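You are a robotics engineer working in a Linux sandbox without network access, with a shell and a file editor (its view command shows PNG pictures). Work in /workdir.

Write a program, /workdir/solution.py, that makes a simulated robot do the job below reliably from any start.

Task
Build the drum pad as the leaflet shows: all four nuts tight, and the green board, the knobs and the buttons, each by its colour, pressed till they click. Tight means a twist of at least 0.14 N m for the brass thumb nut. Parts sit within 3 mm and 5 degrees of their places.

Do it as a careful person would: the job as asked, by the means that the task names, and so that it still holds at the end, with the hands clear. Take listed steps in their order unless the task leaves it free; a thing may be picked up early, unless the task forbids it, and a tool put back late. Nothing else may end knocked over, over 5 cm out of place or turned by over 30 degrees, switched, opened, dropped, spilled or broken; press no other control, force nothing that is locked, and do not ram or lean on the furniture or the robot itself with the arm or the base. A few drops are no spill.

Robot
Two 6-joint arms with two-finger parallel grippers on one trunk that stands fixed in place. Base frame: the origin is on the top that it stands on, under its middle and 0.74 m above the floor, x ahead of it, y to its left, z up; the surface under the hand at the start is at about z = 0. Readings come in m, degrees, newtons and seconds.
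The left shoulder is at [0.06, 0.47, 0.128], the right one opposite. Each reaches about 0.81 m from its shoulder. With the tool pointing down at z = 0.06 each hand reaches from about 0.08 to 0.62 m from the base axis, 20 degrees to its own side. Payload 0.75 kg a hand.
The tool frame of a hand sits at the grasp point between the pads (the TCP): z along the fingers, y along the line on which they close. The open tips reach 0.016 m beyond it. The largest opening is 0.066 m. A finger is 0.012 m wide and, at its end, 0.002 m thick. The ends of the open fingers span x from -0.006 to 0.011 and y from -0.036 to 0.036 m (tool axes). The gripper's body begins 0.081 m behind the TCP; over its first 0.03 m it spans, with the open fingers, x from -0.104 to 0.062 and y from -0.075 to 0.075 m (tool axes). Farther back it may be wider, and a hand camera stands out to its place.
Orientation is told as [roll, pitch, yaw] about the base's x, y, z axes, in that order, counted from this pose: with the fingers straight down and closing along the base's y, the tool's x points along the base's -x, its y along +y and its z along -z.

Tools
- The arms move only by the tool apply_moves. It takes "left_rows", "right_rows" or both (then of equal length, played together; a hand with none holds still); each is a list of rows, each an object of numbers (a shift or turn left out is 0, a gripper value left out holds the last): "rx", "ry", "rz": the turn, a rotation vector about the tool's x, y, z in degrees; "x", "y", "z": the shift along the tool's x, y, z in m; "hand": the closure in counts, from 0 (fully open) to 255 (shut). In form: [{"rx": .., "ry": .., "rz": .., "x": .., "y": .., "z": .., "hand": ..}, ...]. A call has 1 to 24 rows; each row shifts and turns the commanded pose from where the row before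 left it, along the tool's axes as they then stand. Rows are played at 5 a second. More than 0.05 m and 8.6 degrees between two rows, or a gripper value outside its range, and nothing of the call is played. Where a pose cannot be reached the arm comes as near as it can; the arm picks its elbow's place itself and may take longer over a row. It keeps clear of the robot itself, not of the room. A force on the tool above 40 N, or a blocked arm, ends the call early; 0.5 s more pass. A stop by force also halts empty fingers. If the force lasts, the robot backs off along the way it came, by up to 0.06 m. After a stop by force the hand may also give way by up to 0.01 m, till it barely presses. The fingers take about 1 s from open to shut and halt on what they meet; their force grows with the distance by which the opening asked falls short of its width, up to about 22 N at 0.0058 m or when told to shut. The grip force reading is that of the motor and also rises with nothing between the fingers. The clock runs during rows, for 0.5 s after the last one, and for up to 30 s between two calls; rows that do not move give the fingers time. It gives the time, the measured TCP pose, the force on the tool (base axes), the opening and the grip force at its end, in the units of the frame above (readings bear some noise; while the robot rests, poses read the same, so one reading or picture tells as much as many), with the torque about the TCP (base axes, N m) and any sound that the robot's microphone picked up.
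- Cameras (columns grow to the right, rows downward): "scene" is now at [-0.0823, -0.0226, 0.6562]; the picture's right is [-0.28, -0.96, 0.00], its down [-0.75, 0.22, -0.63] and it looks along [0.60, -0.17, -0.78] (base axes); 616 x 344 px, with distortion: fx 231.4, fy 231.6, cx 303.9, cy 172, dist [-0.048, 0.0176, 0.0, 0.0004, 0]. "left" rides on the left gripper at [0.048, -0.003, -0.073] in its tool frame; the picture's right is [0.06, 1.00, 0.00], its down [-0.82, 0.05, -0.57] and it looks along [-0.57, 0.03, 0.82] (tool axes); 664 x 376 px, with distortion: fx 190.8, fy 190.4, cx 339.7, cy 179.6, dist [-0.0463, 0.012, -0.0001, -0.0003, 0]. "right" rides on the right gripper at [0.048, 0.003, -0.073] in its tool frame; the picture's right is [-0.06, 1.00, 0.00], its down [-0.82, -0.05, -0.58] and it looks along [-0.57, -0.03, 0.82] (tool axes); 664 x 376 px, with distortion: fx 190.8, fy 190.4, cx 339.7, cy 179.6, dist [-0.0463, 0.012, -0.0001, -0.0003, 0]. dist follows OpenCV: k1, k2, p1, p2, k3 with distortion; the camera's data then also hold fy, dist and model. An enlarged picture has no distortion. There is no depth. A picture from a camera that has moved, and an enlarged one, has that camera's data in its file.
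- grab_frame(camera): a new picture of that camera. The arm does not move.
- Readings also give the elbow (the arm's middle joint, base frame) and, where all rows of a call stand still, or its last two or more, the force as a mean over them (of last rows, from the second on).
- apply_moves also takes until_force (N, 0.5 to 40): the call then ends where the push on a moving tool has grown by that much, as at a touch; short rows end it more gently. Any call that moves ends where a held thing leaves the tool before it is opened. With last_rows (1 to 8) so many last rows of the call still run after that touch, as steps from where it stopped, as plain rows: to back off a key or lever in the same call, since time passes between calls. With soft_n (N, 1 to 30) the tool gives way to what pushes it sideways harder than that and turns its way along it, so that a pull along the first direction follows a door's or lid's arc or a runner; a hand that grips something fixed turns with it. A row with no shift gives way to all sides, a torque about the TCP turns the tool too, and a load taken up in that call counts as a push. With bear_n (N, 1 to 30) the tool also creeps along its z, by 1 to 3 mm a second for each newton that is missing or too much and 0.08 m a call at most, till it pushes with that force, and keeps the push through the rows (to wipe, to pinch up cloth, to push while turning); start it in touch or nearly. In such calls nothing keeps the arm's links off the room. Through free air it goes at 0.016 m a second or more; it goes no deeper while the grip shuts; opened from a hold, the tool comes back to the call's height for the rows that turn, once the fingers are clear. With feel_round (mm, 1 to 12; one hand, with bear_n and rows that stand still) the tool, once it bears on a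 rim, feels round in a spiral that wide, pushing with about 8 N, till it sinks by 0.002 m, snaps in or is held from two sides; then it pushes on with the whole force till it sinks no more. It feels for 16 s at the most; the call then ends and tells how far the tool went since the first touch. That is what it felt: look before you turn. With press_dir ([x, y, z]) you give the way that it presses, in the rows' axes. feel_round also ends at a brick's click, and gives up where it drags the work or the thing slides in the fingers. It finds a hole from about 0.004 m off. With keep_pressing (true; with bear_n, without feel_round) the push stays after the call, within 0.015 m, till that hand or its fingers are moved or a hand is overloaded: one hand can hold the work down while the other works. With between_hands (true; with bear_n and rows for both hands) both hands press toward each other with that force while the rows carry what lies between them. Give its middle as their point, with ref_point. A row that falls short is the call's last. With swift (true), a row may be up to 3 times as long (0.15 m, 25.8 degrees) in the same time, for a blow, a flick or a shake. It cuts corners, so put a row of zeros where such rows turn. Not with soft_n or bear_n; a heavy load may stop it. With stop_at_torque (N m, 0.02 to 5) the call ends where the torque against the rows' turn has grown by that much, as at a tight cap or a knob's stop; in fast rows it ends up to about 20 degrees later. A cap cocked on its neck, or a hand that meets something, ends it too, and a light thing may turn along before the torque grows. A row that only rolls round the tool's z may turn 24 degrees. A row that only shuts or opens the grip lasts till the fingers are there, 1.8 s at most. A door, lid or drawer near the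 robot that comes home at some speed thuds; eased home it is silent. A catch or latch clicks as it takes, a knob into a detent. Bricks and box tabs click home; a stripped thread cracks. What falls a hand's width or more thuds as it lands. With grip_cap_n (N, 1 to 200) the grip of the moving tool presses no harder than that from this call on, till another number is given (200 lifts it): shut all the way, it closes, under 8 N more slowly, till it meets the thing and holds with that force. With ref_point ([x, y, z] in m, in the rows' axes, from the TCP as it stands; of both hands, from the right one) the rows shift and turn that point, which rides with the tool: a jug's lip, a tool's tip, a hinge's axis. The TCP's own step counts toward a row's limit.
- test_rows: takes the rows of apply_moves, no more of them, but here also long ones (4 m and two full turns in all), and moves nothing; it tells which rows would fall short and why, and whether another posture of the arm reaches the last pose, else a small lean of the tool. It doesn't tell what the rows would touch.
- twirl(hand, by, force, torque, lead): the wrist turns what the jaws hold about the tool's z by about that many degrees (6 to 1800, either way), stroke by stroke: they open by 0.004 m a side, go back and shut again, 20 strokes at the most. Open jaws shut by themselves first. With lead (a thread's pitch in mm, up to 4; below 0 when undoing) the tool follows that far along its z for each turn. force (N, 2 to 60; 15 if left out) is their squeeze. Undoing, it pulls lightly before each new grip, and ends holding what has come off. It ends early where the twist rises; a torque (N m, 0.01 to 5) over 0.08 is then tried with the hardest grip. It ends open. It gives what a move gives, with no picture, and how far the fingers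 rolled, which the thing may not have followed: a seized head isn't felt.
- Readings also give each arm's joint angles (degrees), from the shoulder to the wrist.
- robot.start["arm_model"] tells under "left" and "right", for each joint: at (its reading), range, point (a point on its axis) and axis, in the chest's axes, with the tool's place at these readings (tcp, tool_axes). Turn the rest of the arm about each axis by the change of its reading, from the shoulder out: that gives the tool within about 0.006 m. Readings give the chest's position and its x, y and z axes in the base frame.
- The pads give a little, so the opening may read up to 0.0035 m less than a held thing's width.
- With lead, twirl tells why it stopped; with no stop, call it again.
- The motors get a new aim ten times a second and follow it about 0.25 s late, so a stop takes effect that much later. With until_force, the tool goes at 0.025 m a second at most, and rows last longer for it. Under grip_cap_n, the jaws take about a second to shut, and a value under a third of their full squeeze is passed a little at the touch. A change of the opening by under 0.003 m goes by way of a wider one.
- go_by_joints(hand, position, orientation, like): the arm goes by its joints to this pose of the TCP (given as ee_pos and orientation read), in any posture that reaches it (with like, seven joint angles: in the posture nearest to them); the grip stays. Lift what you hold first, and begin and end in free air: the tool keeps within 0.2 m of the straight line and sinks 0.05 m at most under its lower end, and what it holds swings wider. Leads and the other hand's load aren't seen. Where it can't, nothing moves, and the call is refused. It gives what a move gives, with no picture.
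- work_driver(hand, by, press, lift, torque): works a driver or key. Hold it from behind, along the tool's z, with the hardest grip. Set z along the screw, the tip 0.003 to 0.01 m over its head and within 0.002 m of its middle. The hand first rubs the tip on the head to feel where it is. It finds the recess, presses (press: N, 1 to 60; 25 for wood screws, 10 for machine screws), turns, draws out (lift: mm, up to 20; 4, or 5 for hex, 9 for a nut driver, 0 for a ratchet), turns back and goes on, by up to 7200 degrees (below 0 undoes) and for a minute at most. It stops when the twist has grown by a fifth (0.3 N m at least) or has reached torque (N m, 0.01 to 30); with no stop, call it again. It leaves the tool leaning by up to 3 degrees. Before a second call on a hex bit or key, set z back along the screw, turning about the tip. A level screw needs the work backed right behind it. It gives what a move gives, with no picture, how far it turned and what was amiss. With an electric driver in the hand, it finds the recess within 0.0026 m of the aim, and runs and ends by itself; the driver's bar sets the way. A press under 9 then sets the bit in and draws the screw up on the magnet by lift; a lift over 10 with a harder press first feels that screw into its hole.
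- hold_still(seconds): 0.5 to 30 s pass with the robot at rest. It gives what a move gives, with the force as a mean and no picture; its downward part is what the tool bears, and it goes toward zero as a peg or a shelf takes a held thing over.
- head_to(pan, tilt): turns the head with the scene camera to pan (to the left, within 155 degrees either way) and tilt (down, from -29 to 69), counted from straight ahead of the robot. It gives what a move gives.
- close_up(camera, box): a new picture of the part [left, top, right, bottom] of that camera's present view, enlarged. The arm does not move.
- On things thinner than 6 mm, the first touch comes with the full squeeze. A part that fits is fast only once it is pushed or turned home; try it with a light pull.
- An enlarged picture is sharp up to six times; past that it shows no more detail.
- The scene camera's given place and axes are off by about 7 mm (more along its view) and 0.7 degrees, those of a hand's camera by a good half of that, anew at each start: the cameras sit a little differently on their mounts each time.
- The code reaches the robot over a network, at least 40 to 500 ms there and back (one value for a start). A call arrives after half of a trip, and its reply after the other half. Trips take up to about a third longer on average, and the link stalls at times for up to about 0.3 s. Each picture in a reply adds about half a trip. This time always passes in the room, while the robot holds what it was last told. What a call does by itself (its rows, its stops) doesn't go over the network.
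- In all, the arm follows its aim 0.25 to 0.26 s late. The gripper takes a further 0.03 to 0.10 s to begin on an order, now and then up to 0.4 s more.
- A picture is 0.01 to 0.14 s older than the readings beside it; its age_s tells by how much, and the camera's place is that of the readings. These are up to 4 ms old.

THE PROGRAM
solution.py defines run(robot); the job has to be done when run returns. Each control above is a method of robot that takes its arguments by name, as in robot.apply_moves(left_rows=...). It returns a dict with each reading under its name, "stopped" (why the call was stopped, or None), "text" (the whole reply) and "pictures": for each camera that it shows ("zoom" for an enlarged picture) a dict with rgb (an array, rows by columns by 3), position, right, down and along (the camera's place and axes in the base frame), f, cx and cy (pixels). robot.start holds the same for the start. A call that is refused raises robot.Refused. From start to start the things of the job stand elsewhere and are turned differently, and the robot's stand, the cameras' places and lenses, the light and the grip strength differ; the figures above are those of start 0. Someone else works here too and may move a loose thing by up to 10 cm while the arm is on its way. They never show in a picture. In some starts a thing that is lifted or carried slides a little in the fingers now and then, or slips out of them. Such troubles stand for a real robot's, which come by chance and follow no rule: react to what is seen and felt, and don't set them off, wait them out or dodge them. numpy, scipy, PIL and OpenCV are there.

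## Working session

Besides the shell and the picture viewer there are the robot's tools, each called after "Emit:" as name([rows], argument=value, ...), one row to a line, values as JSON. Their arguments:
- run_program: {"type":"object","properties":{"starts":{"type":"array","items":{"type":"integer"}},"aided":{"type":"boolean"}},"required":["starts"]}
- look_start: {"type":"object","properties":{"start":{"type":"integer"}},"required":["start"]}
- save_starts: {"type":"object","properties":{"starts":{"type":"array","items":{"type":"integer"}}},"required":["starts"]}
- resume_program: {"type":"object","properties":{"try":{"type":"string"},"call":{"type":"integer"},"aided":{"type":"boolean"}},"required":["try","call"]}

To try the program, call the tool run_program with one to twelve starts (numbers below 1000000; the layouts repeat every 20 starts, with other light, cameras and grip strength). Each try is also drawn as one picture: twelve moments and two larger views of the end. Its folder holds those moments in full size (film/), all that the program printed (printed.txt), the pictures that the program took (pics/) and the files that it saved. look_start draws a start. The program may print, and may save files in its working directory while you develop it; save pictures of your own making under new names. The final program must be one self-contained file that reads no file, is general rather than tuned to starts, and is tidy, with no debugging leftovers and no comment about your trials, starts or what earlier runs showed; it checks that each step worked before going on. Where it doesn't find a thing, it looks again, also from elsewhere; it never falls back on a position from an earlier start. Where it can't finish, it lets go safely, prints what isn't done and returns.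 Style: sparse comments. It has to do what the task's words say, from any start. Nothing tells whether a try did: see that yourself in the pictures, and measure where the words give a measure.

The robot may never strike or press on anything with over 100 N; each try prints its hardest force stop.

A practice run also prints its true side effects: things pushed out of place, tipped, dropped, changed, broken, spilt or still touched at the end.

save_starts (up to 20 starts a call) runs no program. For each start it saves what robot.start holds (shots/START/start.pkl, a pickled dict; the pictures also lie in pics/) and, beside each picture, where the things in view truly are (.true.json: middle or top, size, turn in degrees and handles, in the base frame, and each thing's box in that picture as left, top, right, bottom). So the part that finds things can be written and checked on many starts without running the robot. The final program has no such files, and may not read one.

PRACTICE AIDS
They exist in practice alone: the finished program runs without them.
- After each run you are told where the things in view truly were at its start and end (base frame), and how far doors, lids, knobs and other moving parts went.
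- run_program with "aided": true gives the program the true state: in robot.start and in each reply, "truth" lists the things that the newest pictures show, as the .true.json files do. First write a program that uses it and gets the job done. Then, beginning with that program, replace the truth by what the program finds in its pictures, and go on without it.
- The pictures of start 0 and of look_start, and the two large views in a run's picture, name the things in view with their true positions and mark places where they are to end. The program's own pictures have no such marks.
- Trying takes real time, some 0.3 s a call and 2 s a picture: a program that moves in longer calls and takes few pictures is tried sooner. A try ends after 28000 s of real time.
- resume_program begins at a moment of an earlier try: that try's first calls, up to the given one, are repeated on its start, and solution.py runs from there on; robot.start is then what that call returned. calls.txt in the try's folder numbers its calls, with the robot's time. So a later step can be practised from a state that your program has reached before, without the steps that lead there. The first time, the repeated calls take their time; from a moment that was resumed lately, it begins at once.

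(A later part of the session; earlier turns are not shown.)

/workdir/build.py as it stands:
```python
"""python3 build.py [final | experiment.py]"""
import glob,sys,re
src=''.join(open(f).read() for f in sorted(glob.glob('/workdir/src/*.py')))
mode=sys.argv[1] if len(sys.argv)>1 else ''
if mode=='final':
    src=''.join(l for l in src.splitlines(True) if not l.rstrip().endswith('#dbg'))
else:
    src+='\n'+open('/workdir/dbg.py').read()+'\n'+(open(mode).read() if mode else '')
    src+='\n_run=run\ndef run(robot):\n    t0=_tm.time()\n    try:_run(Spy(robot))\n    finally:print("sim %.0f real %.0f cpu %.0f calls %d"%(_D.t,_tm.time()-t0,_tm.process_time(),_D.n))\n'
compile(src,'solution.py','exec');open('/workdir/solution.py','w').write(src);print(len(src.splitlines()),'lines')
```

```bash
cd /workdir; echo "front left nut" > tmp/until; python3 build.py
```

```text
2145 lines
```

Emit:
run_program(starts=[60,61,62,63,65,67,69,55], aided=true)

```text
start 60: the program ran to its end; ended at 223 s after 152 calls; force stops 0; side effects: none; picture: runs/020_start60/film.png
truly, at the start (base frame, m): block battery middle [0.54, -0.119, 0.017], turned 85.0 degrees; small loudspeaker middle [0.43, -0.215, 0.017], turned 41.0 degrees; top plate middle [0.39, 0.182, 0.029], turned -90.0 degrees; encoder board middle [0.525, -0.28, 0.038], turned -90.0 degrees; brass thumb nut middle [0.226, 0.07, 0.016], turned -115.0 degrees; brass thumb nut middle [0.213, -0.046, 0.01], turned 124.0 degrees; brass thumb nut middle [0.206, -0.098, 0.007], turned 29.0 degrees; brass thumb nut middle [0.26, -0.151, 0.016], turned -90.0 degrees; yellow arcade button middle [0.28, -0.264, 0.023], turned 2.0 degrees; green arcade button middle [0.329, -0.236, 0.023], turned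 130.0 degrees; yellow arcade button middle [0.335, -0.385, 0.023], turned -18.0 degrees; red arcade button middle [0.329, -0.283, 0.023], turned -90.0 degrees; blue arcade button middle [0.261, -0.34, 0.023], turned -135.0 degrees; red arcade button middle [0.143, -0.109, 0.014], turned 98.0 degrees; encoder knob middle [0.375, -0.189, 0.018], turned 14.0 degrees; encoder knob middle [0.392, -0.318, 0.018], turned -20.0 degrees
truly, at the end (base frame, m): block battery middle [0.54, -0.119, 0.017], turned 85.0 degrees; small loudspeaker middle [0.36, -0.01, 0.029], turned 55.0 degrees; top plate middle [0.39, 0.182, 0.029], turned -90.0 degrees; encoder board middle [0.426, -0.05, 0.049], turned -90.0 degrees; brass thumb nut middle [0.226, 0.07, 0.016], turned -115.0 degrees; brass thumb nut middle [0.213, -0.046, 0.01], turned 124.0 degrees; brass thumb nut middle [0.206, -0.098, 0.007], turned 29.0 degrees; brass thumb nut middle [0.26, -0.151, 0.016], turned -90.0 degrees; yellow arcade button middle [0.28, -0.264, 0.023], turned 2.0 degrees; green arcade button middle [0.329, -0.236, 0.023], turned 130.0 degrees; yellow arcade button middle [0.335, -0.385, 0.023], turned -18.0 degrees; red arcade button middle [0.329, -0.283, 0.023], turned -90.0 degrees; blue arcade button middle [0.261, -0.34, 0.023], turned -135.0 degrees; red arcade button middle [0.143, -0.109, 0.014], turned 98.0 degrees; encoder knob middle [0.375, -0.189, 0.018], turned 14.0 degrees; encoder knob middle [0.392, -0.318, 0.018], turned -20.0 degrees
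battery: the battery can't be reached
battery: the battery can't be reached
battery: the battery can't be reached
battery: the battery can't be reached
battery: the battery can't be reached
battery: the battery can't be reached
battery: the battery can't be reached
Not done: battery, top plate, back left nut, front left nut, front right nut, back right nut, left yellow button, middle green button, right yellow button, left red button, middle blue button, right red button, left knob, right knob
sim 174 real 357 cpu 32 calls 152

start 61: the program ran to its end; ended at 361 s after 287 calls; force stops 0; side effects: none; picture: runs/020_start61/film.png
truly, at the start (base frame, m): block battery middle [0.34, -0.256, 0.017], turned 164.0 degrees; small loudspeaker middle [0.48, -0.089, 0.017], turned 20.0 degrees; top plate middle [0.34, 0.282, 0.029], turned -90.0 degrees; encoder board middle [0.511, -0.22, 0.034], turned -31.0 degrees; brass thumb nut middle [0.221, 0.118, 0.016], turned -63.0 degrees; brass thumb nut middle [0.124, 0.045, 0.007], turned -102.0 degrees; brass thumb nut middle [0.212, 0.022, 0.016], turned -90.0 degrees; brass thumb nut middle [0.143, -0.03, 0.007], turned -25.0 degrees; yellow arcade button middle [0.21, -0.15, 0.023], turned 57.0 degrees; green arcade button middle [0.3, -0.134, 0.023], turned -99.0 degrees; yellow arcade button middle [0.279, -0.251, 0.023], turned -90.0 degrees; red arcade button middle [0.279, -0.183, 0.023], turned -90.0 degrees; blue arcade button middle [0.233, -0.272, 0.023], turned 162.0 degrees; red arcade button middle [0.089, -0.128, 0.014], turned -156.0 degrees; encoder knob middle [0.371, -0.098, 0.018], turned -122.0 degrees; encoder knob middle [0.326, -0.199, 0.018], turned 101.0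 degrees
truly, at the end (base frame, m): block battery middle [0.307, 0.015, 0.029], turned -86.0 degrees; small loudspeaker middle [0.303, 0.093, 0.029], turned 68.0 degrees; top plate middle [0.335, 0.054, 0.063], turned -86.0 degrees; encoder board middle [0.371, 0.056, 0.049], turned -86.0 degrees; brass thumb nut middle [0.394, 0.143, 0.064], turned -60.0 degrees; brass thumb nut middle [0.124, 0.045, 0.007], turned -102.0 degrees; brass thumb nut middle [0.212, 0.022, 0.016], turned -90.0 degrees; brass thumb nut middle [0.143, -0.03, 0.007], turned -25.0 degrees; yellow arcade button middle [0.21, -0.15, 0.023], turned 57.0 degrees; green arcade button middle [0.3, -0.134, 0.023], turned -99.0 degrees; yellow arcade button middle [0.279, -0.251, 0.023], turned -90.0 degrees; red arcade button middle [0.279, -0.183, 0.023], turned -90.0 degrees; blue arcade button middle [0.233, -0.272, 0.023], turned 162.0 degrees; red arcade button middle [0.089, -0.128, 0.014], turned -156.0 degrees; encoder knob middle [0.371, -0.098, 0.018], turned -122.0 degrees; encoder knob middle [0.326, -0.199, 0.018], turned 101.0 degrees
back left nut: the nut isn't on its stud
Stopped: until
Not done: front left nut, front right nut, back right nut, left yellow button, middle green button, right yellow button, left red button, middle blue button, right red button, left knob, right knob
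sim 361 real 590 cpu 22 calls 287

start 62: the program ran to its end; ended at 1489 s after 752 calls; force stops 0; side effects: none; picture: runs/020_start62/film.png
truly, at the start (base frame, m): block battery middle [0.577, -0.211, 0.008], turned -179.0 degrees; small loudspeaker middle [0.407, -0.094, 0.017], turned 53.0 degrees; top plate middle [0.34, 0.282, 0.029], turned -90.0 degrees; encoder board middle [0.475, -0.18, 0.038], turned -90.0 degrees; brass thumb nut middle [0.128, 0.128, 0.007], turned 83.0 degrees; brass thumb nut middle [0.141, 0.048, 0.007], turned -128.0 degrees; brass thumb nut middle [0.226, 0.0, 0.016], turned -5.0 degrees; brass thumb nut middle [0.209, -0.063, 0.016], turned 44.0 degrees; yellow arcade button middle [0.198, -0.222, 0.023], turned 28.0 degrees; green arcade button middle [0.285, -0.084, 0.023], turned 28.0 degrees; yellow arcade button middle [0.279, -0.251, 0.023], turned -90.0 degrees; red arcade button middle [0.279, -0.183, 0.023], turned -90.0 degrees; blue arcade button middle [0.209, -0.285, 0.023], turned -63.0 degrees; red arcade button middle [0.124, -0.16, 0.014], turned 9.0 degrees; encoder knob middle [0.343, -0.125, 0.018], turned -90.0 degrees; encoder knob middle [0.362, -0.212, 0.018], turned 60.0 degrees
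truly, at the end (base frame, m): block battery middle [0.308, 0.012, 0.032], turned -90.0 degrees; small loudspeaker middle [0.31, 0.09, 0.029], turned 96.0 degrees; top plate middle [0.341, 0.048, 0.069], turned -89.0 degrees; encoder board middle [0.376, 0.05, 0.049], turned -90.0 degrees; brass thumb nut middle [0.128, 0.128, 0.007], turned 83.0 degrees; brass thumb nut middle [0.141, 0.048, 0.007], turned -128.0 degrees; brass thumb nut middle [0.226, 0.0, 0.016], turned -5.0 degrees; brass thumb nut middle [0.209, -0.063, 0.016], turned 44.0 degrees; yellow arcade button middle [0.198, -0.222, 0.023], turned 28.0 degrees; green arcade button middle [0.285, -0.084, 0.023], turned 28.0 degrees; yellow arcade button middle [0.279, -0.251, 0.023], turned -90.0 degrees; red arcade button middle [0.279, -0.183, 0.023], turned -90.0 degrees; blue arcade button middle [0.209, -0.285, 0.023], turned -63.0 degrees; red arcade button middle [0.124, -0.16, 0.014], turned 9.0 degrees; encoder knob middle [0.343, -0.125, 0.018], turned -90.0 degrees; encoder knob middle [0.362, -0.212, 0.018], turned 60.0 degrees
top plate: the top plate isn't in its place
top plate: no plate was found
top plate: the plate couldn't be taken the right way up
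top plate: no plate was found
top plate: no plate was found
top plate: no plate was found
top plate: the plate couldn't be taken the right way up
Not done: top plate, back left nut, front left nut, front right nut, back right nut, left yellow button, middle green button, right yellow button, left red button, middle blue button, right red button, left knob, right knob
sim 1484 real 2298 cpu 533 calls 752

start 63: the program ran to its end; ended at 469 s after 387 calls; force stops 0; side effects: none; picture: runs/020_start63/film.png
truly, at the start (base frame, m): block battery middle [0.1, -0.176, 0.008], turned 74.0 degrees; small loudspeaker middle [0.405, -0.318, 0.017], turned -106.0 degrees; top plate middle [0.39, 0.232, 0.029], turned -90.0 degrees; encoder board middle [0.507, -0.217, 0.038], turned 87.0 degrees; brass thumb nut middle [0.169, 0.05, 0.007], turned -84.0 degrees; brass thumb nut middle [0.262, 0.028, 0.016], turned -90.0 degrees; brass thumb nut middle [0.162, 0.007, 0.007], turned -129.0 degrees; brass thumb nut middle [0.188, -0.088, 0.007], turned 63.0 degrees; yellow arcade button middle [0.259, -0.217, 0.023], turned -82.0 degrees; green arcade button middle [0.315, -0.173, 0.023], turned -95.0 degrees; yellow arcade button middle [0.329, -0.301, 0.023], turned -90.0 degrees; red arcade button middle [0.329, -0.233, 0.023], turned -90.0 degrees; blue arcade button middle [0.268, -0.283, 0.023], turned -177.0 degrees; red arcade button middle [0.245, -0.155, 0.023], turned 38.0 degrees; encoder knob middle [0.43, -0.147, 0.018], turned 140.0 degrees; encoder knob middle [0.432, -0.209, 0.018], turned 140.0 degrees
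truly, at the end (base frame, m): block battery middle [0.359, -0.037, 0.029], turned 92.0 degrees; small loudspeaker middle [0.356, 0.041, 0.029], turned -76.0 degrees; top plate middle [0.388, 0.003, 0.063], turned -88.0 degrees; encoder board middle [0.423, 0.003, 0.049], turned 92.0 degrees; brass thumb nut middle [0.45, 0.089, 0.064], turned -89.0 degrees; brass thumb nut middle [0.262, 0.028, 0.016], turned -90.0 degrees; brass thumb nut middle [0.162, 0.007, 0.007], turned -129.0 degrees; brass thumb nut middle [0.188, -0.088, 0.007], turned 63.0 degrees; yellow arcade button middle [0.259, -0.217, 0.023], turned -82.0 degrees; green arcade button middle [0.315, -0.173, 0.023], turned -95.0 degrees; yellow arcade button middle [0.329, -0.301, 0.023], turned -90.0 degrees; red arcade button middle [0.329, -0.233, 0.023], turned -90.0 degrees; blue arcade button middle [0.268, -0.283, 0.023], turned -177.0 degrees; red arcade button middle [0.245, -0.155, 0.023], turned 38.0 degrees; encoder knob middle [0.43, -0.147, 0.018], turned 140.0 degrees; encoder knob middle [0.432, -0.209, 0.018], turned 140.0 degrees
battery: the battery isn't in its place
Stopped: until
Not done: front left nut, front right nut, back right nut, left yellow button, middle green button, right yellow button, left red button, middle blue button, right red button, left knob, right knob
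sim 469 real 817 cpu 27 calls 387

start 65: the program ran to its end; ended at 622 s after 381 calls; force stops 0; side effects: none; picture: runs/020_start65/film.png
truly, at the start (base frame, m): block battery middle [0.523, -0.263, 0.012], turned -89.0 degrees; small loudspeaker middle [0.407, -0.223, 0.017], turned -20.0 degrees; top plate middle [0.34, 0.282, 0.029], turned -90.0 degrees; encoder board middle [0.475, -0.18, 0.038], turned -90.0 degrees; brass thumb nut middle [0.181, 0.139, 0.016], turned 113.0 degrees; brass thumb nut middle [0.195, 0.092, 0.016], turned -163.0 degrees; brass thumb nut middle [0.107, 0.024, 0.007], turned -12.0 degrees; brass thumb nut middle [0.155, -0.116, 0.007], turned -41.0 degrees; yellow arcade button middle [0.175, -0.185, 0.023], turned -4.0 degrees; green arcade button middle [0.279, -0.115, 0.023], turned -90.0 degrees; yellow arcade button middle [0.265, -0.259, 0.023], turned -60.0 degrees; red arcade button middle [0.28, -0.171, 0.023], turned -169.0 degrees; blue arcade button middle [0.116, -0.225, 0.014], turned 83.0 degrees; red arcade button middle [0.215, -0.115, 0.023], turned -90.0 degrees; encoder knob middle [0.343, -0.125, 0.018], turned -90.0 degrees; encoder knob middle [0.34, -0.213, 0.018], turned -26.0 degrees
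truly, at the end (base frame, m): block battery middle [0.309, 0.013, 0.029], turned -89.0 degrees; small loudspeaker middle [0.308, 0.091, 0.029], turned 27.0 degrees; top plate middle [0.338, 0.051, 0.063], turned -89.0 degrees; encoder board middle [0.374, 0.052, 0.049], turned -89.0 degrees; brass thumb nut middle [0.402, 0.137, 0.064], turned 85.0 degrees; brass thumb nut middle [0.195, 0.092, 0.016], turned -163.0 degrees; brass thumb nut middle [0.107, 0.024, 0.007], turned -12.0 degrees; brass thumb nut middle [0.155, -0.116, 0.007], turned -41.0 degrees; yellow arcade button middle [0.175, -0.185, 0.023], turned -4.0 degrees; green arcade button middle [0.279, -0.115, 0.023], turned -90.0 degrees; yellow arcade button middle [0.265, -0.259, 0.023], turned -60.0 degrees; red arcade button middle [0.28, -0.171, 0.023], turned -169.0 degrees; blue arcade button middle [0.116, -0.225, 0.014], turned 83.0 degrees; red arcade button middle [0.215, -0.115, 0.023], turned -90.0 degrees; encoder knob middle [0.343, -0.125, 0.018], turned -90.0 degrees; encoder knob middle [0.34, -0.213, 0.018], turned -26.0 degrees
Stopped: until
Not done: front left nut, front right nut, back right nut, left yellow button, middle green button, right yellow button, left red button, middle blue button, right red button, left knob, right knob
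sim 622 real 1002 cpu 24 calls 381

start 67: the program ran to its end; ended at 370 s after 266 calls; force stops 0; side effects: none; picture: runs/020_start67/film.png
truly, at the start (base frame, m): block battery middle [0.158, -0.135, 0.014], turned 11.0 degrees; small loudspeaker middle [0.43, -0.288, 0.017], turned 172.0 degrees; top plate middle [0.34, 0.282, 0.029], turned -90.0 degrees; encoder board middle [0.533, -0.23, 0.028], turned 35.0 degrees; brass thumb nut middle [0.213, 0.154, 0.016], turned -172.0 degrees; brass thumb nut middle [0.171, 0.057, 0.016], turned 18.0 degrees; brass thumb nut middle [0.182, 0.017, 0.016], turned -14.0 degrees; brass thumb nut middle [0.212, -0.034, 0.016], turned -90.0 degrees; yellow arcade button middle [0.226, -0.184, 0.023], turned -130.0 degrees; green arcade button middle [0.279, -0.115, 0.023], turned -90.0 degrees; yellow arcade button middle [0.294, -0.263, 0.023], turned -37.0 degrees; red arcade button middle [0.302, -0.168, 0.023], turned 127.0 degrees; blue arcade button middle [0.237, -0.272, 0.023], turned 92.0 degrees; red arcade button middle [0.198, -0.08, 0.023], turned 26.0 degrees; encoder knob middle [0.372, -0.11, 0.018], turned -136.0 degrees; encoder knob middle [0.357, -0.155, 0.018], turned -31.0 degrees
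truly, at the end (base frame, m): block battery middle [0.31, 0.013, 0.029], turned -89.0 degrees; small loudspeaker middle [0.308, 0.09, 0.029], turned -126.0 degrees; top plate middle [0.339, 0.05, 0.063], turned -89.0 degrees; encoder board middle [0.374, 0.052, 0.049], turned 92.0 degrees; brass thumb nut middle [0.402, 0.138, 0.064], turned 172.0 degrees; brass thumb nut middle [0.171, 0.057, 0.016], turned 18.0 degrees; brass thumb nut middle [0.182, 0.017, 0.016], turned -14.0 degrees; brass thumb nut middle [0.212, -0.034, 0.016], turned -90.0 degrees; yellow arcade button middle [0.226, -0.184, 0.023], turned -130.0 degrees; green arcade button middle [0.279, -0.115, 0.023], turned -90.0 degrees; yellow arcade button middle [0.294, -0.263, 0.023], turned -37.0 degrees; red arcade button middle [0.302, -0.168, 0.023], turned 127.0 degrees; blue arcade button middle [0.237, -0.272, 0.023], turned 92.0 degrees; red arcade button middle [0.198, -0.08, 0.023], turned 26.0 degrees; encoder knob middle [0.372, -0.11, 0.018], turned -136.0 degrees; encoder knob middle [0.357, -0.155, 0.018], turned -31.0 degrees
battery: crash
Stopped: until
Not done: front left nut, front right nut, back right nut, left yellow button, middle green button, right yellow button, left red button, middle blue button, right red button, left knob, right knob
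sim 370 real 576 cpu 23 calls 266

start 69: the program ran to its end; ended at 368 s after 290 calls; force stops 0; side effects: none; picture: runs/020_start69/film.png
truly, at the start (base frame, m): block battery middle [0.599, -0.213, 0.008], turned 75.0 degrees; small loudspeaker middle [0.337, -0.271, 0.017], turned 5.0 degrees; top plate middle [0.34, 0.282, 0.029], turned -90.0 degrees; encoder board middle [0.449, -0.184, 0.035], turned 67.0 degrees; brass thumb nut middle [0.155, 0.166, 0.007], turned 97.0 degrees; brass thumb nut middle [0.174, 0.072, 0.016], turned 127.0 degrees; brass thumb nut middle [0.15, -0.001, 0.011], turned -97.0 degrees; brass thumb nut middle [0.144, -0.089, 0.007], turned -118.0 degrees; yellow arcade button middle [0.044, -0.199, 0.014], turned -61.0 degrees; green arcade button middle [0.281, -0.129, 0.023], turned 28.0 degrees; yellow arcade button middle [0.279, -0.251, 0.023], turned -90.0 degrees; red arcade button middle [0.236, -0.215, 0.023], turned 177.0 degrees; blue arcade button middle [0.06, -0.283, 0.014], turned -122.0 degrees; red arcade button middle [0.11, -0.192, 0.014], turned 38.0 degrees; encoder knob middle [0.351, -0.111, 0.018], turned 36.0 degrees; encoder knob middle [0.324, -0.192, 0.018], turned 35.0 degrees
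truly, at the end (base frame, m): block battery middle [0.31, 0.012, 0.029], turned 90.0 degrees; small loudspeaker middle [0.31, 0.089, 0.029], turned 46.0 degrees; top plate middle [0.341, 0.049, 0.063], turned -90.0 degrees; encoder board middle [0.376, 0.05, 0.049], turned 90.0 degrees; brass thumb nut middle [0.405, 0.135, 0.064], turned 34.0 degrees; brass thumb nut middle [0.174, 0.072, 0.016], turned 127.0 degrees; brass thumb nut middle [0.15, -0.001, 0.011], turned -97.0 degrees; brass thumb nut middle [0.144, -0.089, 0.007], turned -118.0 degrees; yellow arcade button middle [0.044, -0.199, 0.014], turned -61.0 degrees; green arcade button middle [0.281, -0.129, 0.023], turned 28.0 degrees; yellow arcade button middle [0.279, -0.251, 0.023], turned -90.0 degrees; red arcade button middle [0.236, -0.215, 0.023], turned 177.0 degrees; blue arcade button middle [0.06, -0.283, 0.014], turned -122.0 degrees; red arcade button middle [0.11, -0.192, 0.014], turned 38.0 degrees; encoder knob middle [0.351, -0.111, 0.018], turned 36.0 degrees; encoder knob middle [0.324, -0.192, 0.018], turned 35.0 degrees
Stopped: until
Not done: front left nut, front right nut, back right nut, left yellow button, middle green button, right yellow button, left red button, middle blue button, right red button, left knob, right knob
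sim 368 real 615 cpu 20 calls 290

start 55: the program ran to its end; ended at 233 s after 173 calls; force stops 0; side effects: none; picture: runs/020_start55/film.png
truly, at the start (base frame, m): block battery middle [0.43, -0.24, 0.017], turned -91.0 degrees; small loudspeaker middle [0.153, -0.21, 0.013], turned -74.0 degrees; top plate middle [0.34, 0.282, 0.029], turned -90.0 degrees; encoder board middle [0.475, -0.18, 0.038], turned -90.0 degrees; brass thumb nut middle [0.224, 0.166, 0.016], turned -180.0 degrees; brass thumb nut middle [0.147, 0.015, 0.007], turned -28.0 degrees; brass thumb nut middle [0.199, -0.021, 0.016], turned 120.0 degrees; brass thumb nut middle [0.074, 0.068, 0.007], turned 14.0 degrees; yellow arcade button middle [0.215, -0.183, 0.023], turned -90.0 degrees; green arcade button middle [0.243, -0.127, 0.023], turned 54.0 degrees; yellow arcade button middle [0.298, -0.278, 0.023], turned 171.0 degrees; red arcade button middle [0.263, -0.209, 0.023], turned 39.0 degrees; blue arcade button middle [0.203, -0.271, 0.023], turned 174.0 degrees; red arcade button middle [0.101, -0.12, 0.014], turned 174.0 degrees; encoder knob middle [0.315, -0.084, 0.018], turned 89.0 degrees; encoder knob middle [0.329, -0.173, 0.018], turned -40.0 degrees
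truly, at the end (base frame, m): block battery middle [0.311, 0.012, 0.029], turned -90.0 degrees; small loudspeaker middle [0.31, 0.09, 0.029], turned -122.0 degrees; top plate middle [0.34, 0.282, 0.029], turned -90.0 degrees; encoder board middle [0.376, 0.05, 0.049], turned -90.0 degrees; brass thumb nut middle [0.224, 0.166, 0.016], turned -180.0 degrees; brass thumb nut middle [0.147, 0.015, 0.007], turned -28.0 degrees; brass thumb nut middle [0.199, -0.021, 0.016], turned 120.0 degrees; brass thumb nut middle [0.074, 0.068, 0.007], turned 14.0 degrees; yellow arcade button middle [0.215, -0.183, 0.023], turned -90.0 degrees; green arcade button middle [0.243, -0.127, 0.023], turned 54.0 degrees; yellow arcade button middle [0.298, -0.278, 0.023], turned 171.0 degrees; red arcade button middle [0.263, -0.209, 0.023], turned 39.0 degrees; blue arcade button middle [0.203, -0.271, 0.023], turned 174.0 degrees; red arcade button middle [0.101, -0.12, 0.014], turned 174.0 degrees; encoder knob middle [0.315, -0.084, 0.018], turned 89.0 degrees; encoder knob middle [0.329, -0.173, 0.018], turned -40.0 degrees
battery: the battery isn't in its place
battery: crash
battery: the battery slipped out
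battery: crash
battery: crash
battery: crash
battery: crash
Stopped: crash
Not done: battery, top plate, back left nut, front left nut, front right nut, back right nut, left yellow button, middle green button, right yellow button, left red button, middle blue button, right red button, left knob, right knob
sim 233 real 351 cpu 23 calls 173
```

```bash
cd /workdir; cut -c1-170 runs/020_start69/say.txt | grep -v "  creep" | head -230
```

```text
0 0 ===== green board 0
8 7 kit 0.93 [350.0 45.0 0.0] [-2.7 -1.7 1.0 -0.3 -0.3 -0.1]
9 7 case 0.93 [-0.5 -0.2 0.0 0.0 -0.0 0.0]
15 7 note plate 0.87 [  1. 233.  27.] 0, board 0.76 [ 111. -235.   34.] 3, knob 0.74 [ -15. -243.   17.] 2, knob 0.74 [  12. -162.   16.] 2, battery 0.72 [ 260. -263.    
18 18 fingers left 0.85 [5.0 -3.4 2.3 -0.2 0.0 0.1]
20 20 look left 36.05 0.96 430.55 [5.1 -1.3 -1.6 0.8 -0.1 -0.8] True
22 23 look left 3.10 0.90 342.50 [0.1 -1.1 -0.1 -0.5 0.0 -0.0] True
24 26 look left 2.49 0.93 343.53 [-0.1 -0.1 0.1 0.0 0.1 0.1] True
26 29 look left 2.52 0.91 302.89 [0.6 0.2 0.2 0.3 0.2 -0.2] True
30 38 fingers right 0.88 [-0.4 0.3 -2.6 -0.0 -0.1 0.1]
32 40 look right 41.33 0.89 381.61 [6.2 -8.4 -2.6 -2.3 0.1 -0.1] True
34 43 look right 2.84 0.87 305.98 [1.0 0.0 0.0 0.1 -0.2 0.1] True
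36 46 look right 2.52 0.93 294.46 [0.4 0.4 -0.2 0.1 0.2 -0.0] True
38 50 look right 2.40 0.88 274.62 [-0.2 -0.3 0.1 -0.1 -0.1 0.1] True
38 50 grip board 1.59 ('right', 0, 15, np.float64(4.71238898038469), np.float64(0.3), 0.012) [31.0 34.3 87.0 17.9 43.9 -46.2]
40 53 look right 3.16 0.96 46.42 [0.9 0.1 0.8 -0.0 -0.1 0.1] True
41 53 note
41 53 examine board 0.71 [109.1 -234.5 34.9] 3.45 ERR[0.1 -0.5 -0.1] tilt 3/4 foot 9 True
41 53 grip board 0.60 ('right', 0, 15, np.float64(4.71238898038469), np.float64(0.3), 0.012) [31.5 33.7 87.9 17.1 43.0 -45.2]
44 59 closed 18.90 [-0.6 -0.2 -1.0 0.1 0.3 0.5]
46 61 hold 0.74 0.74 [-0.1 -0.3 0.9 0.5 -0.1 0.4] [2.2 -0.3 12.1] 18.90 ERR[-0.0 -0.0 -0.4] tilt 3/3 foot 48
46 61 way in 0.29 [55.9 59.4 37.9 10.1 68.8 -36.6]
48 64 look right 1.99 0.94 139.37 [0.1 -0.1 -0.0 0.0 -0.0 -0.1] True
49 64 hold 0.69 0.69 [0.0 0.0 -1.0 -0.0 0.1 0.0] [2.2 -0.3 11.1] 18.90 ERR[-1.0 -0.0 0.4] tilt 0/1 foot 53
54 70 aimed [-0.1 -0.0 9.5 -0.7 0.5 0.4] ERR[-0.4 1.0 0.4] tilt 0/1 foot 38
55 72   at [-0.0 0.4 1.9] 5.50 [4.6 5.4 1.6]
56 73   at [-0.0 0.4 1.0] 2.00 [5.4 7.6 0.8]
59 75 seated 0.78 [-0.2 -0.1 -0.1 0.1 -0.1 0.1] ERR[-0.8 -0.3 0.8] tilt 0/0 foot 28
59 75 ===== placed green board
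61 78 look right 1.60 0.93 146.28 [-0.1 0.2 -0.1 -0.0 -0.0 0.0] True
67 86   press 0.87 [35.1 -0.5 44.6] [2.1 4.0 1.2]
68 87   press 1.53 [34.9 -1.1 43.3] [-4.8 -8.5 1.3]
69 88    > apply_moves heard: snap
69 88   press 1.81 [35.1 -0.7 42.0] [2.8 5.0 4.4]
70 90 ===== loudspeaker 0
70 90 grip speaker 1.31 ('right', 0, 15, np.float64(0.0), np.float64(0.3), 0.012) [35.5 11.0 120.4 2.4 31.8 -1.7]
72 93 look right 2.12 0.91 26.05 [-0.3 0.1 -0.6 0.1 0.1 -0.0] True
73 93 note speaker 0.60 [  54. -300.   17.] 0,
73 93 examine speaker 0.00 [-4.4 -320.5 19.4] 0.58 ERR[-57.4 -21.5 2.4] tilt 0/0 foot 9 True
73 93 grip speaker 0.47 ('right', 0, 15, np.float64(0.0), np.float64(0.3), 0.012) [33.6 20.2 108.7 0.4 33.3 0.4]
75 96 look right 2.08 0.94 31.28 [0.1 -0.1 0.2 -0.0 -0.0 0.0] True
76 96 note
76 96 examine speaker 0.73 [53.2 -299.7 17.5] 0.16 ERR[0.2 -0.7 0.5] tilt 0/0 foot 9 True
76 96 grip speaker 1.02 ('right', 0, 15, np.float64(0.0), np.float64(0.3), 0.012) [33.4 20.3 108.2 1.4 34.2 -0.6]
79 101 closed 20.80 [-0.1 -0.2 -0.4 -0.1 0.2 -0.1]
81 103 hold 0.50 0.64 [-0.4 -0.3 0.7 -0.2 -4.3 0.0] [3.2 -0.3 12.2] 20.80 ERR[-0.0 0.1 0.8] tilt 4/0 foot 48
81 103 way in 0.68 [65.4 64.0 29.7 3.1 73.9 -12.7]
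83 107 look right 1.65 0.79 112.31 [0.4 0.0 -0.1 0.2 0.1 0.1] True
84 107 hold 0.65 0.65 [-0.1 0.0 0.2 -0.2 0.0 0.0] [3.1 -0.3 12.4] 20.80 ERR[-0.8 1.0 0.4] tilt 0/4 foot 39
90 114 aimed [-0.7 -2.0 4.9 -1.6 0.6 0.2] ERR[-0.0 1.0 -0.5] tilt 1/6 foot 22
91 116   at [0.8 1.2 8.3] 3.00 [-5.7 -12.8 -1.1]
93 117 look right 1.56 0.80 114.62 [0.0 -0.4 0.3 0.2 0.0 -0.1] True
94 117 hold 0.67 0.67 [0.1 0.0 -0.1 -0.1 -0.1 0.0] [3.2 -0.3 12.3] 20.80 ERR[-0.4 0.0 -0.2] tilt 0/5 foot 39
100 124 aimed [0.8 0.5 9.4 0.2 -0.2 0.3] ERR[-0.6 1.2 -1.0] tilt 0/4 foot 27
101 126   at [0.4 0.2 2.4] 3.00 [6.5 14.7 0.4]
102 128   at [0.6 0.8 2.2] -1.00 [5.9 13.1 2.1]
105 130 seated 0.73 [0.1 0.4 0.9 0.4 -0.1 0.1] ERR[-0.3 0.2 -0.5] tilt 0/0 foot 21
105 130 ===== placed loudspeaker
105 130 ===== battery 0
105 130 grip battery 7.16 ('right', 0, 30, np.float64(4.71238898038469), np.float64(1.6), 0.012) [16.1 57.0 51.9 32.5 59.0 -70.9]
107 135 look right 2.34 0.00 0.00 [0.0 0.0 0.0 0.0 0.0 0.0] False
108 135 note
108 135 examine battery 0.76 [258.8 -263.7 9.4] 0.54 ERR[-0.2 -0.7 1.4] tilt 0/0 foot 0 False
108 135 grip battery 6.54 ('right', 0, 35, np.float64(4.71238898038469), np.float64(4.7), 0.012) [15.5 53.7 59.5 38.2 51.8 -78.3]
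111 141 closed 25.00 [-0.3 0.2 -1.3 0.1 0.2 -0.7]
113 143 hold 0.80 0.80 [-0.4 -0.2 1.4 0.1 -0.5 -0.4] [2.0 -0.1 12.2] 25.00 ERR[0.0 -0.5 1.3] tilt 0/0 foot 38
113 143 way in 3.34 [55.6 36.9 85.8 36.7 30.9 -60.1]
115 148 look right 2.08 0.54 106.07 [0.1 0.5 -0.4 0.0 0.1 0.0] True
116 148 hold 0.73 0.73 [0.1 -0.0 -0.2 0.1 -0.1 -0.0] [2.2 -0.1 11.9] 25.00 ERR[-0.4 0.6 0.2] tilt 0/0 foot 42
119 151 aimed [-0.2 -0.3 8.2 -0.6 0.2 -0.3] ERR[0.5 0.7 -1.0] tilt 0/1 foot 28
120 153   at [0.6 0.7 5.7] 3.50 [0.2 1.1 3.0]
121 154   at [-0.2 1.1 0.7] -1.00 [-1.8 -2.2 1.8]
124 157 seated 0.65 [-0.7 -0.9 2.5 -0.8 -0.3 -0.4] ERR[-1.1 -0.8 1.4] tilt 0/0 foot 21
124 157 ===== placed battery
124 157 ===== top plate 0
124 157 grip plate 2.62 ('left', 0, 5, np.float64(4.71238898038469), np.float64(0.3), 0.012) [-29.2 21.0 104.0 -5.2 52.5 63.2]
127 166 look left 2.79 0.73 206.09 [-0.3 0.7 0.2 -0.1 0.1 0.1] True
128 166 note
128 166 examine plate 0.85 [-0.3 232.8 28.8] 0.21 ERR[-0.3 0.8 -0.2] tilt 0/0 foot 21 True
128 166 grip plate 0.63 ('left', 0, 5, np.float64(4.71238898038469), np.float64(0.3), 0.012) [-29.4 20.6 104.1 -5.4 52.6 63.2]
132 173 closed 21.40 [-0.6 -0.3 -0.5 -0.0 0.2 -0.5]
134 174 hold 0.82 0.82 [-0.4 0.2 0.2 -0.1 -0.1 -0.4] [2.9 0.2 11.7] 21.40 ERR[-0.6 1.5 -0.3] tilt 0/0 foot 59
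134 174 way in 0.12 [-52.9 45.4 57.5 -3.2 73.0 37.5]
136 177 look left 1.81 0.99 34.77 [0.7 -0.1 0.8 0.0 -0.0 -0.0] True
137 177 hold 0.81 0.81 [0.1 0.1 -0.0 0.0 0.1 -0.0] [3.0 0.2 11.7] 21.40 ERR[0.4 -0.1 -0.3] tilt 0/0 foot 81
139 179 head plate 0.91 211.37 [-0.6 0.2 0.0 0.0 -0.0 -0.1]
147 188 aimed [0.7 -0.3 14.9 0.6 0.6 -0.3] ERR[0.2 -0.6 -0.3] tilt 0/1 foot 66
148 190   at [0.1 0.8 8.1] 9.00 [3.0 -4.8 -0.2]
149 191   at [0.3 0.5 3.8] 4.00 [-3.7 6.5 -1.4]
150 192   at [1.0 -0.6 2.0] -1.00 [5.0 -5.8 5.6]
153 196 seated 0.87 [1.1 -0.5 1.7 -0.0 -0.3 -0.2] ERR[-0.5 0.3 -0.5] tilt 0/0 foot 55
155 200 head plate 0.70 297.84 [2.1 -0.6 0.0 0.0 -0.0 -0.2]
155 200 ===== placed top plate
155 200 ===== back left nut 0
155 200 grip nut 2.59 ('left', 0, 5, np.float64(-0.0), np.float64(0.2), 0.012) [-76.2 16.1 116.6 7.9 43.2 -69.7]
157 204 look left 2.48 0.71 113.61 [1.3 1.4 -1.4 0.4 -0.1 0.1] True
158 204 note
158 204 examine nut 0.75 [-185.2 116.8 5.6] 0.03 ERR[-0.2 0.8 -1.4] tilt 0/0 foot 0 True
158 204 grip nut 0.71 ('left', 0, 5, np.float64(-0.0), np.float64(0.2), 0.012) [-75.6 16.3 115.7 5.8 44.3 -67.0]
161 210 closed 20.50 [-0.4 0.4 -0.1 0.2 0.0 0.0]
163 212 hold 0.74 0.77 [0.5 0.2 -0.2 -0.1 -0.3 -0.0] [3.0 0.2 11.7] 20.50 ERR[0.4 0.6 -1.1] tilt 0/0 foot 39
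163 212 way in 0.00 [-44.5 36.2 72.2 -0.2 66.4 -3.1]
166 216 look left 1.70 0.87 152.55 [1.1 0.7 -1.2 0.1 -0.0 0.1] True
167 216 hold 0.65 0.69 [-0.1 0.0 0.2 -0.0 -0.2 0.0] [2.9 0.2 11.9] 20.50 ERR[0.7 0.5 -0.5] tilt 0/0 foot 79
173 223 aimed [0.1 -0.6 5.9 0.4 0.2 -0.3] ERR[0.6 0.2 -0.8] tilt 0/1 foot 67
174 225   at [0.4 -0.9 4.2] 1.85 [-5.7 3.7 1.9]
175 226   at [1.0 -1.5 4.2] -1.50 [3.2 -4.0 6.6]
177 228 look left 1.57 0.87 153.08 [0.2 0.0 -0.1 0.0 0.0 0.0] True
178 228 hold 0.64 0.67 [-0.2 0.0 0.2 -0.0 -0.2 0.0] [2.8 0.2 12.1] 20.50 ERR[1.0 0.3 -0.7] tilt 0/1 foot 79
181 231 aimed [0.2 -0.0 5.5 -0.0 0.0 -0.2] ERR[0.6 0.8 -1.2] tilt 0/1 foot 67
182 233   at [1.5 0.5 1.7] 1.85 [-5.4 7.0 -1.6]
183 234   at [1.4 0.6 0.9] -1.50 [3.8 -2.7 4.0]
186 237 seated 0.54 [2.1 0.1 0.5 0.4 -1.7 0.1] ERR[1.4 -0.1 -1.2] tilt 1/0 foot 63
186 237 ===== placed back left nut
188 242 look left 2.04 0.79 192.15 [0.2 -1.9 -0.2 0.3 -0.1 -0.1] True
189 242 nut 0.48 [1.0 0.4 61.5] 0.20 ERR[0.4 0.2 -1.0] tilt 0/0 foot 63
194 253   turn 308.52 twist 0.100 20.80 [1.3 -1.8 7.4] 157.68 TRUE[65.0 85.0 69.0] yaw 112 tilt 0
197 258 look left 1.57 0.77 142.30 [0.4 -0.3 -0.2 -0.1 0.0 -0.1] True
198 258 nut 0.58 [0.9 0.5 60.9] 0.19 ERR[0.4 0.3 -1.6] tilt 0/0 foot 62
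201 264   turn 316.23 twist 0.051 21.40 [0.1 -2.0 10.5] 157.10 TRUE[65.0 85.0 68.0] yaw 159 tilt 0
204 269 look left 1.55 0.76 152.38 [0.1 -0.3 -0.3 -0.1 -0.0 0.0] True
205 269 nut 0.57 [1.4 0.2 60.5] 0.28 ERR[0.8 0.1 -1.0] tilt 0/0 foot 61
210 279   turn 315.26 twist 0.080 20.80 [0.8 -1.8 8.9] 156.87 TRUE[65.0 85.0 67.0] yaw -156 tilt 0
213 283 look left 1.54 0.75 145.37 [0.1 -0.2 -0.2 -0.1 -0.1 -0.0] True
214 283 nut 0.57 [1.3 0.2 59.8] 0.30 ERR[0.7 0.1 -0.7] tilt 0/0 foot 61
219 293   turn 315.05 twist 0.060 20.80 [1.5 -1.7 7.0] 156.84 TRUE[65.0 85.0 67.0] yaw -98 tilt 0
222 298 look left 1.54 0.74 135.90 [-0.2 -0.0 -0.1 -0.0 0.0 -0.1] True
223 298 nut 0.57 [1.4 0.2 59.0] 0.36 ERR[0.8 0.0 -1.5] tilt 0/0 foot 60
228 304   turn 45.14 twist 0.069 20.80 [-0.6 -1.7 11.0] -113.63 TRUE[65.0 85.0 66.0] yaw -143 tilt 0
229 305   turn 45.14 twist 0.088 20.80 [-0.9 -0.9 10.9] -68.15 TRUE[65.0 85.0 66.0] yaw 172 tilt 0
230 306   turn 45.14 twist 0.101 20.80 [-0.6 -0.0 10.8] -22.97 TRUE[65.0 85.0 66.0] yaw 127 tilt 0
231 307   turn 45.14 twist 0.121 20.80 [0.4 0.5 10.8] 21.66 TRUE[65.0 85.0 66.0] yaw 82 tilt 0
232 308   turn 45.14 twist 0.062 20.80 [1.3 0.1 10.7] 67.02 TRUE[65.0 85.0 66.0] yaw 36 tilt 0
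233 309   turn 45.14 twist 0.071 20.80 [1.7 -0.8 10.6] 112.16 TRUE[65.0 85.0 66.0] yaw -9 tilt 0
234 310   turn 45.14 twist 0.091 20.80 [1.3 -1.8 10.6] 157.24 TRUE[65.0 85.0 66.0] yaw -54 tilt 0
237 315 look left 1.53 0.76 151.88 [0.1 -0.2 0.2 -0.0 0.0 -0.1] True
238 315 nut 0.54 [1.3 0.2 58.0] 0.26 ERR[0.7 0.0 -1.5] tilt 0/0 foot 59
243 321   turn 45.14 twist 0.110 20.50 [-0.3 -1.5 11.8] -113.42 TRUE[65.0 85.0 66.0] yaw -97 tilt 0
244 322   turn 45.14 twist 0.049 20.50 [-0.6 -0.7 11.7] -68.45 TRUE[65.0 85.0 66.0] yaw -142 tilt 0
245 323   turn 45.14 twist 0.070 20.50 [-0.0 0.2 11.7] -23.50 TRUE[65.0 85.0 66.0] yaw 173 tilt 0
246 324   turn 45.14 twist 0.101 20.50 [0.9 0.3 11.5] 21.88 TRUE[65.0 85.0 65.0] yaw 128 tilt 0
247 325   turn 45.14 twist 0.082 20.50 [1.6 -0.2 11.4] 66.76 TRUE[65.0 85.0 65.0] yaw 83 tilt 0
248 326   turn 45.14 twist 0.081 20.50 [2.0 -1.1 11.3] 112.20 TRUE[65.0 85.0 65.0] yaw 38 tilt 0
249 327   turn 45.14 twist 0.110 20.50 [1.8 -1.8 11.2] 157.11 TRUE[65.0 85.0 65.0] yaw -7 tilt 0
252 331 look left 1.53 0.75 149.04 [0.0 0.1 -0.3 0.0 -0.0 -0.0] True
253 331 nut 0.57 [1.2 0.2 57.7] 0.18 ERR[0.7 0.0 -0.8] tilt 0/0 foot 59
258 338   turn 45.14 twist 0.061 20.80 [-1.5 -1.6 13.6] -113.71 TRUE[65.0 85.0 65.0] yaw -52 tilt 0
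259 339   turn 45.14 twist 0.021 20.80 [-2.0 -0.8 13.7] -68.60 TRUE[65.0 85.0 65.0] yaw -97 tilt 0
260 340   turn 45.14 twist 0.071 20.80 [-1.6 0.1 13.6] -23.53 TRUE[65.0 85.0 65.0] yaw -142 tilt 0
261 341   turn 45.14 twist 0.061 20.80 [-0.5 0.1 13.5] 21.69 TRUE[65.0 85.0 65.0] yaw 173 tilt 0
262 342   turn 45.14 twist 0.080 20.80 [0.2 -0.1 13.5] 66.76 TRUE[65.0 85.0 65.0] yaw 128 tilt 0
263 343   turn 45.14 twist 0.049 20.80 [0.6 -0.9 13.4] 111.87 TRUE[65.0 85.0 65.0] yaw 83 tilt 0
264 344   turn 45.14 twist 0.159 20.50 [-0.9 -2.0 13.5] 156.99 TRUE[65.0 85.0 64.0] yaw 48 tilt 0
267 348 look left 1.53 0.77 158.93 [0.0 -0.2 -0.1 -0.0 -0.0 -0.1] True
268 348 nut 0.50 [1.5 -0.0 57.3] 0.27 ERR[0.9 -0.2 -0.2] tilt 0/0 foot 58
272 353   turn 14.00 twist 0.161 20.80 [4.8 -2.3 12.0] -143.76 TRUE[65.0 85.0 64.0] yaw 44 tilt 0
273 354   turn 14.00 twist 0.261 20.50 [5.4 -2.1 12.3] -129.88 TRUE[65.0 85.0 64.0] yaw 42 tilt 0
274 354   turn 14.00 twist 0.281 20.80 [6.4 -1.8 12.3] -115.83 TRUE[65.0 85.0 64.0] yaw 35 tilt 0
277 356 look left 1.53 0.79 145.23 [-0.1 -0.3 0.1 0.0 0.0 -0.1] True
278 356 nut 0.55 [1.5 0.4 56.8] 0.06 ERR[1.0 0.2 -0.7] tilt 0/0 foot 58
283 362   turn 14.00 twist 0.290 20.80 [4.4 -2.1 12.7] -144.50 TRUE[65.0 85.0 64.0] yaw 35 tilt 0
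284 363   turn 14.00 twist 0.150 20.80 [5.7 -2.0 12.7] -130.12 TRUE[65.0 85.0 64.0] yaw 35 tilt 0
285 364   turn 14.00 twist 0.319 20.50 [7.6 -1.8 12.8] -116.50 TRUE[65.0 85.0 64.0] yaw 34 tilt 0
288 366 look left 1.53 0.80 144.95 [-0.1 -0.2 -0.2 0.1 -0.0 -0.1] True
289 366 nut 0.55 [1.4 0.3 57.0] 0.02 ERR[0.8 0.1 -0.5] tilt 0/0 foot 58
290 368 twists [6.0 8.2 18.2 20.1 21.1 7.0 24.0] 0.08
290 368 ===== front left nut 0
```

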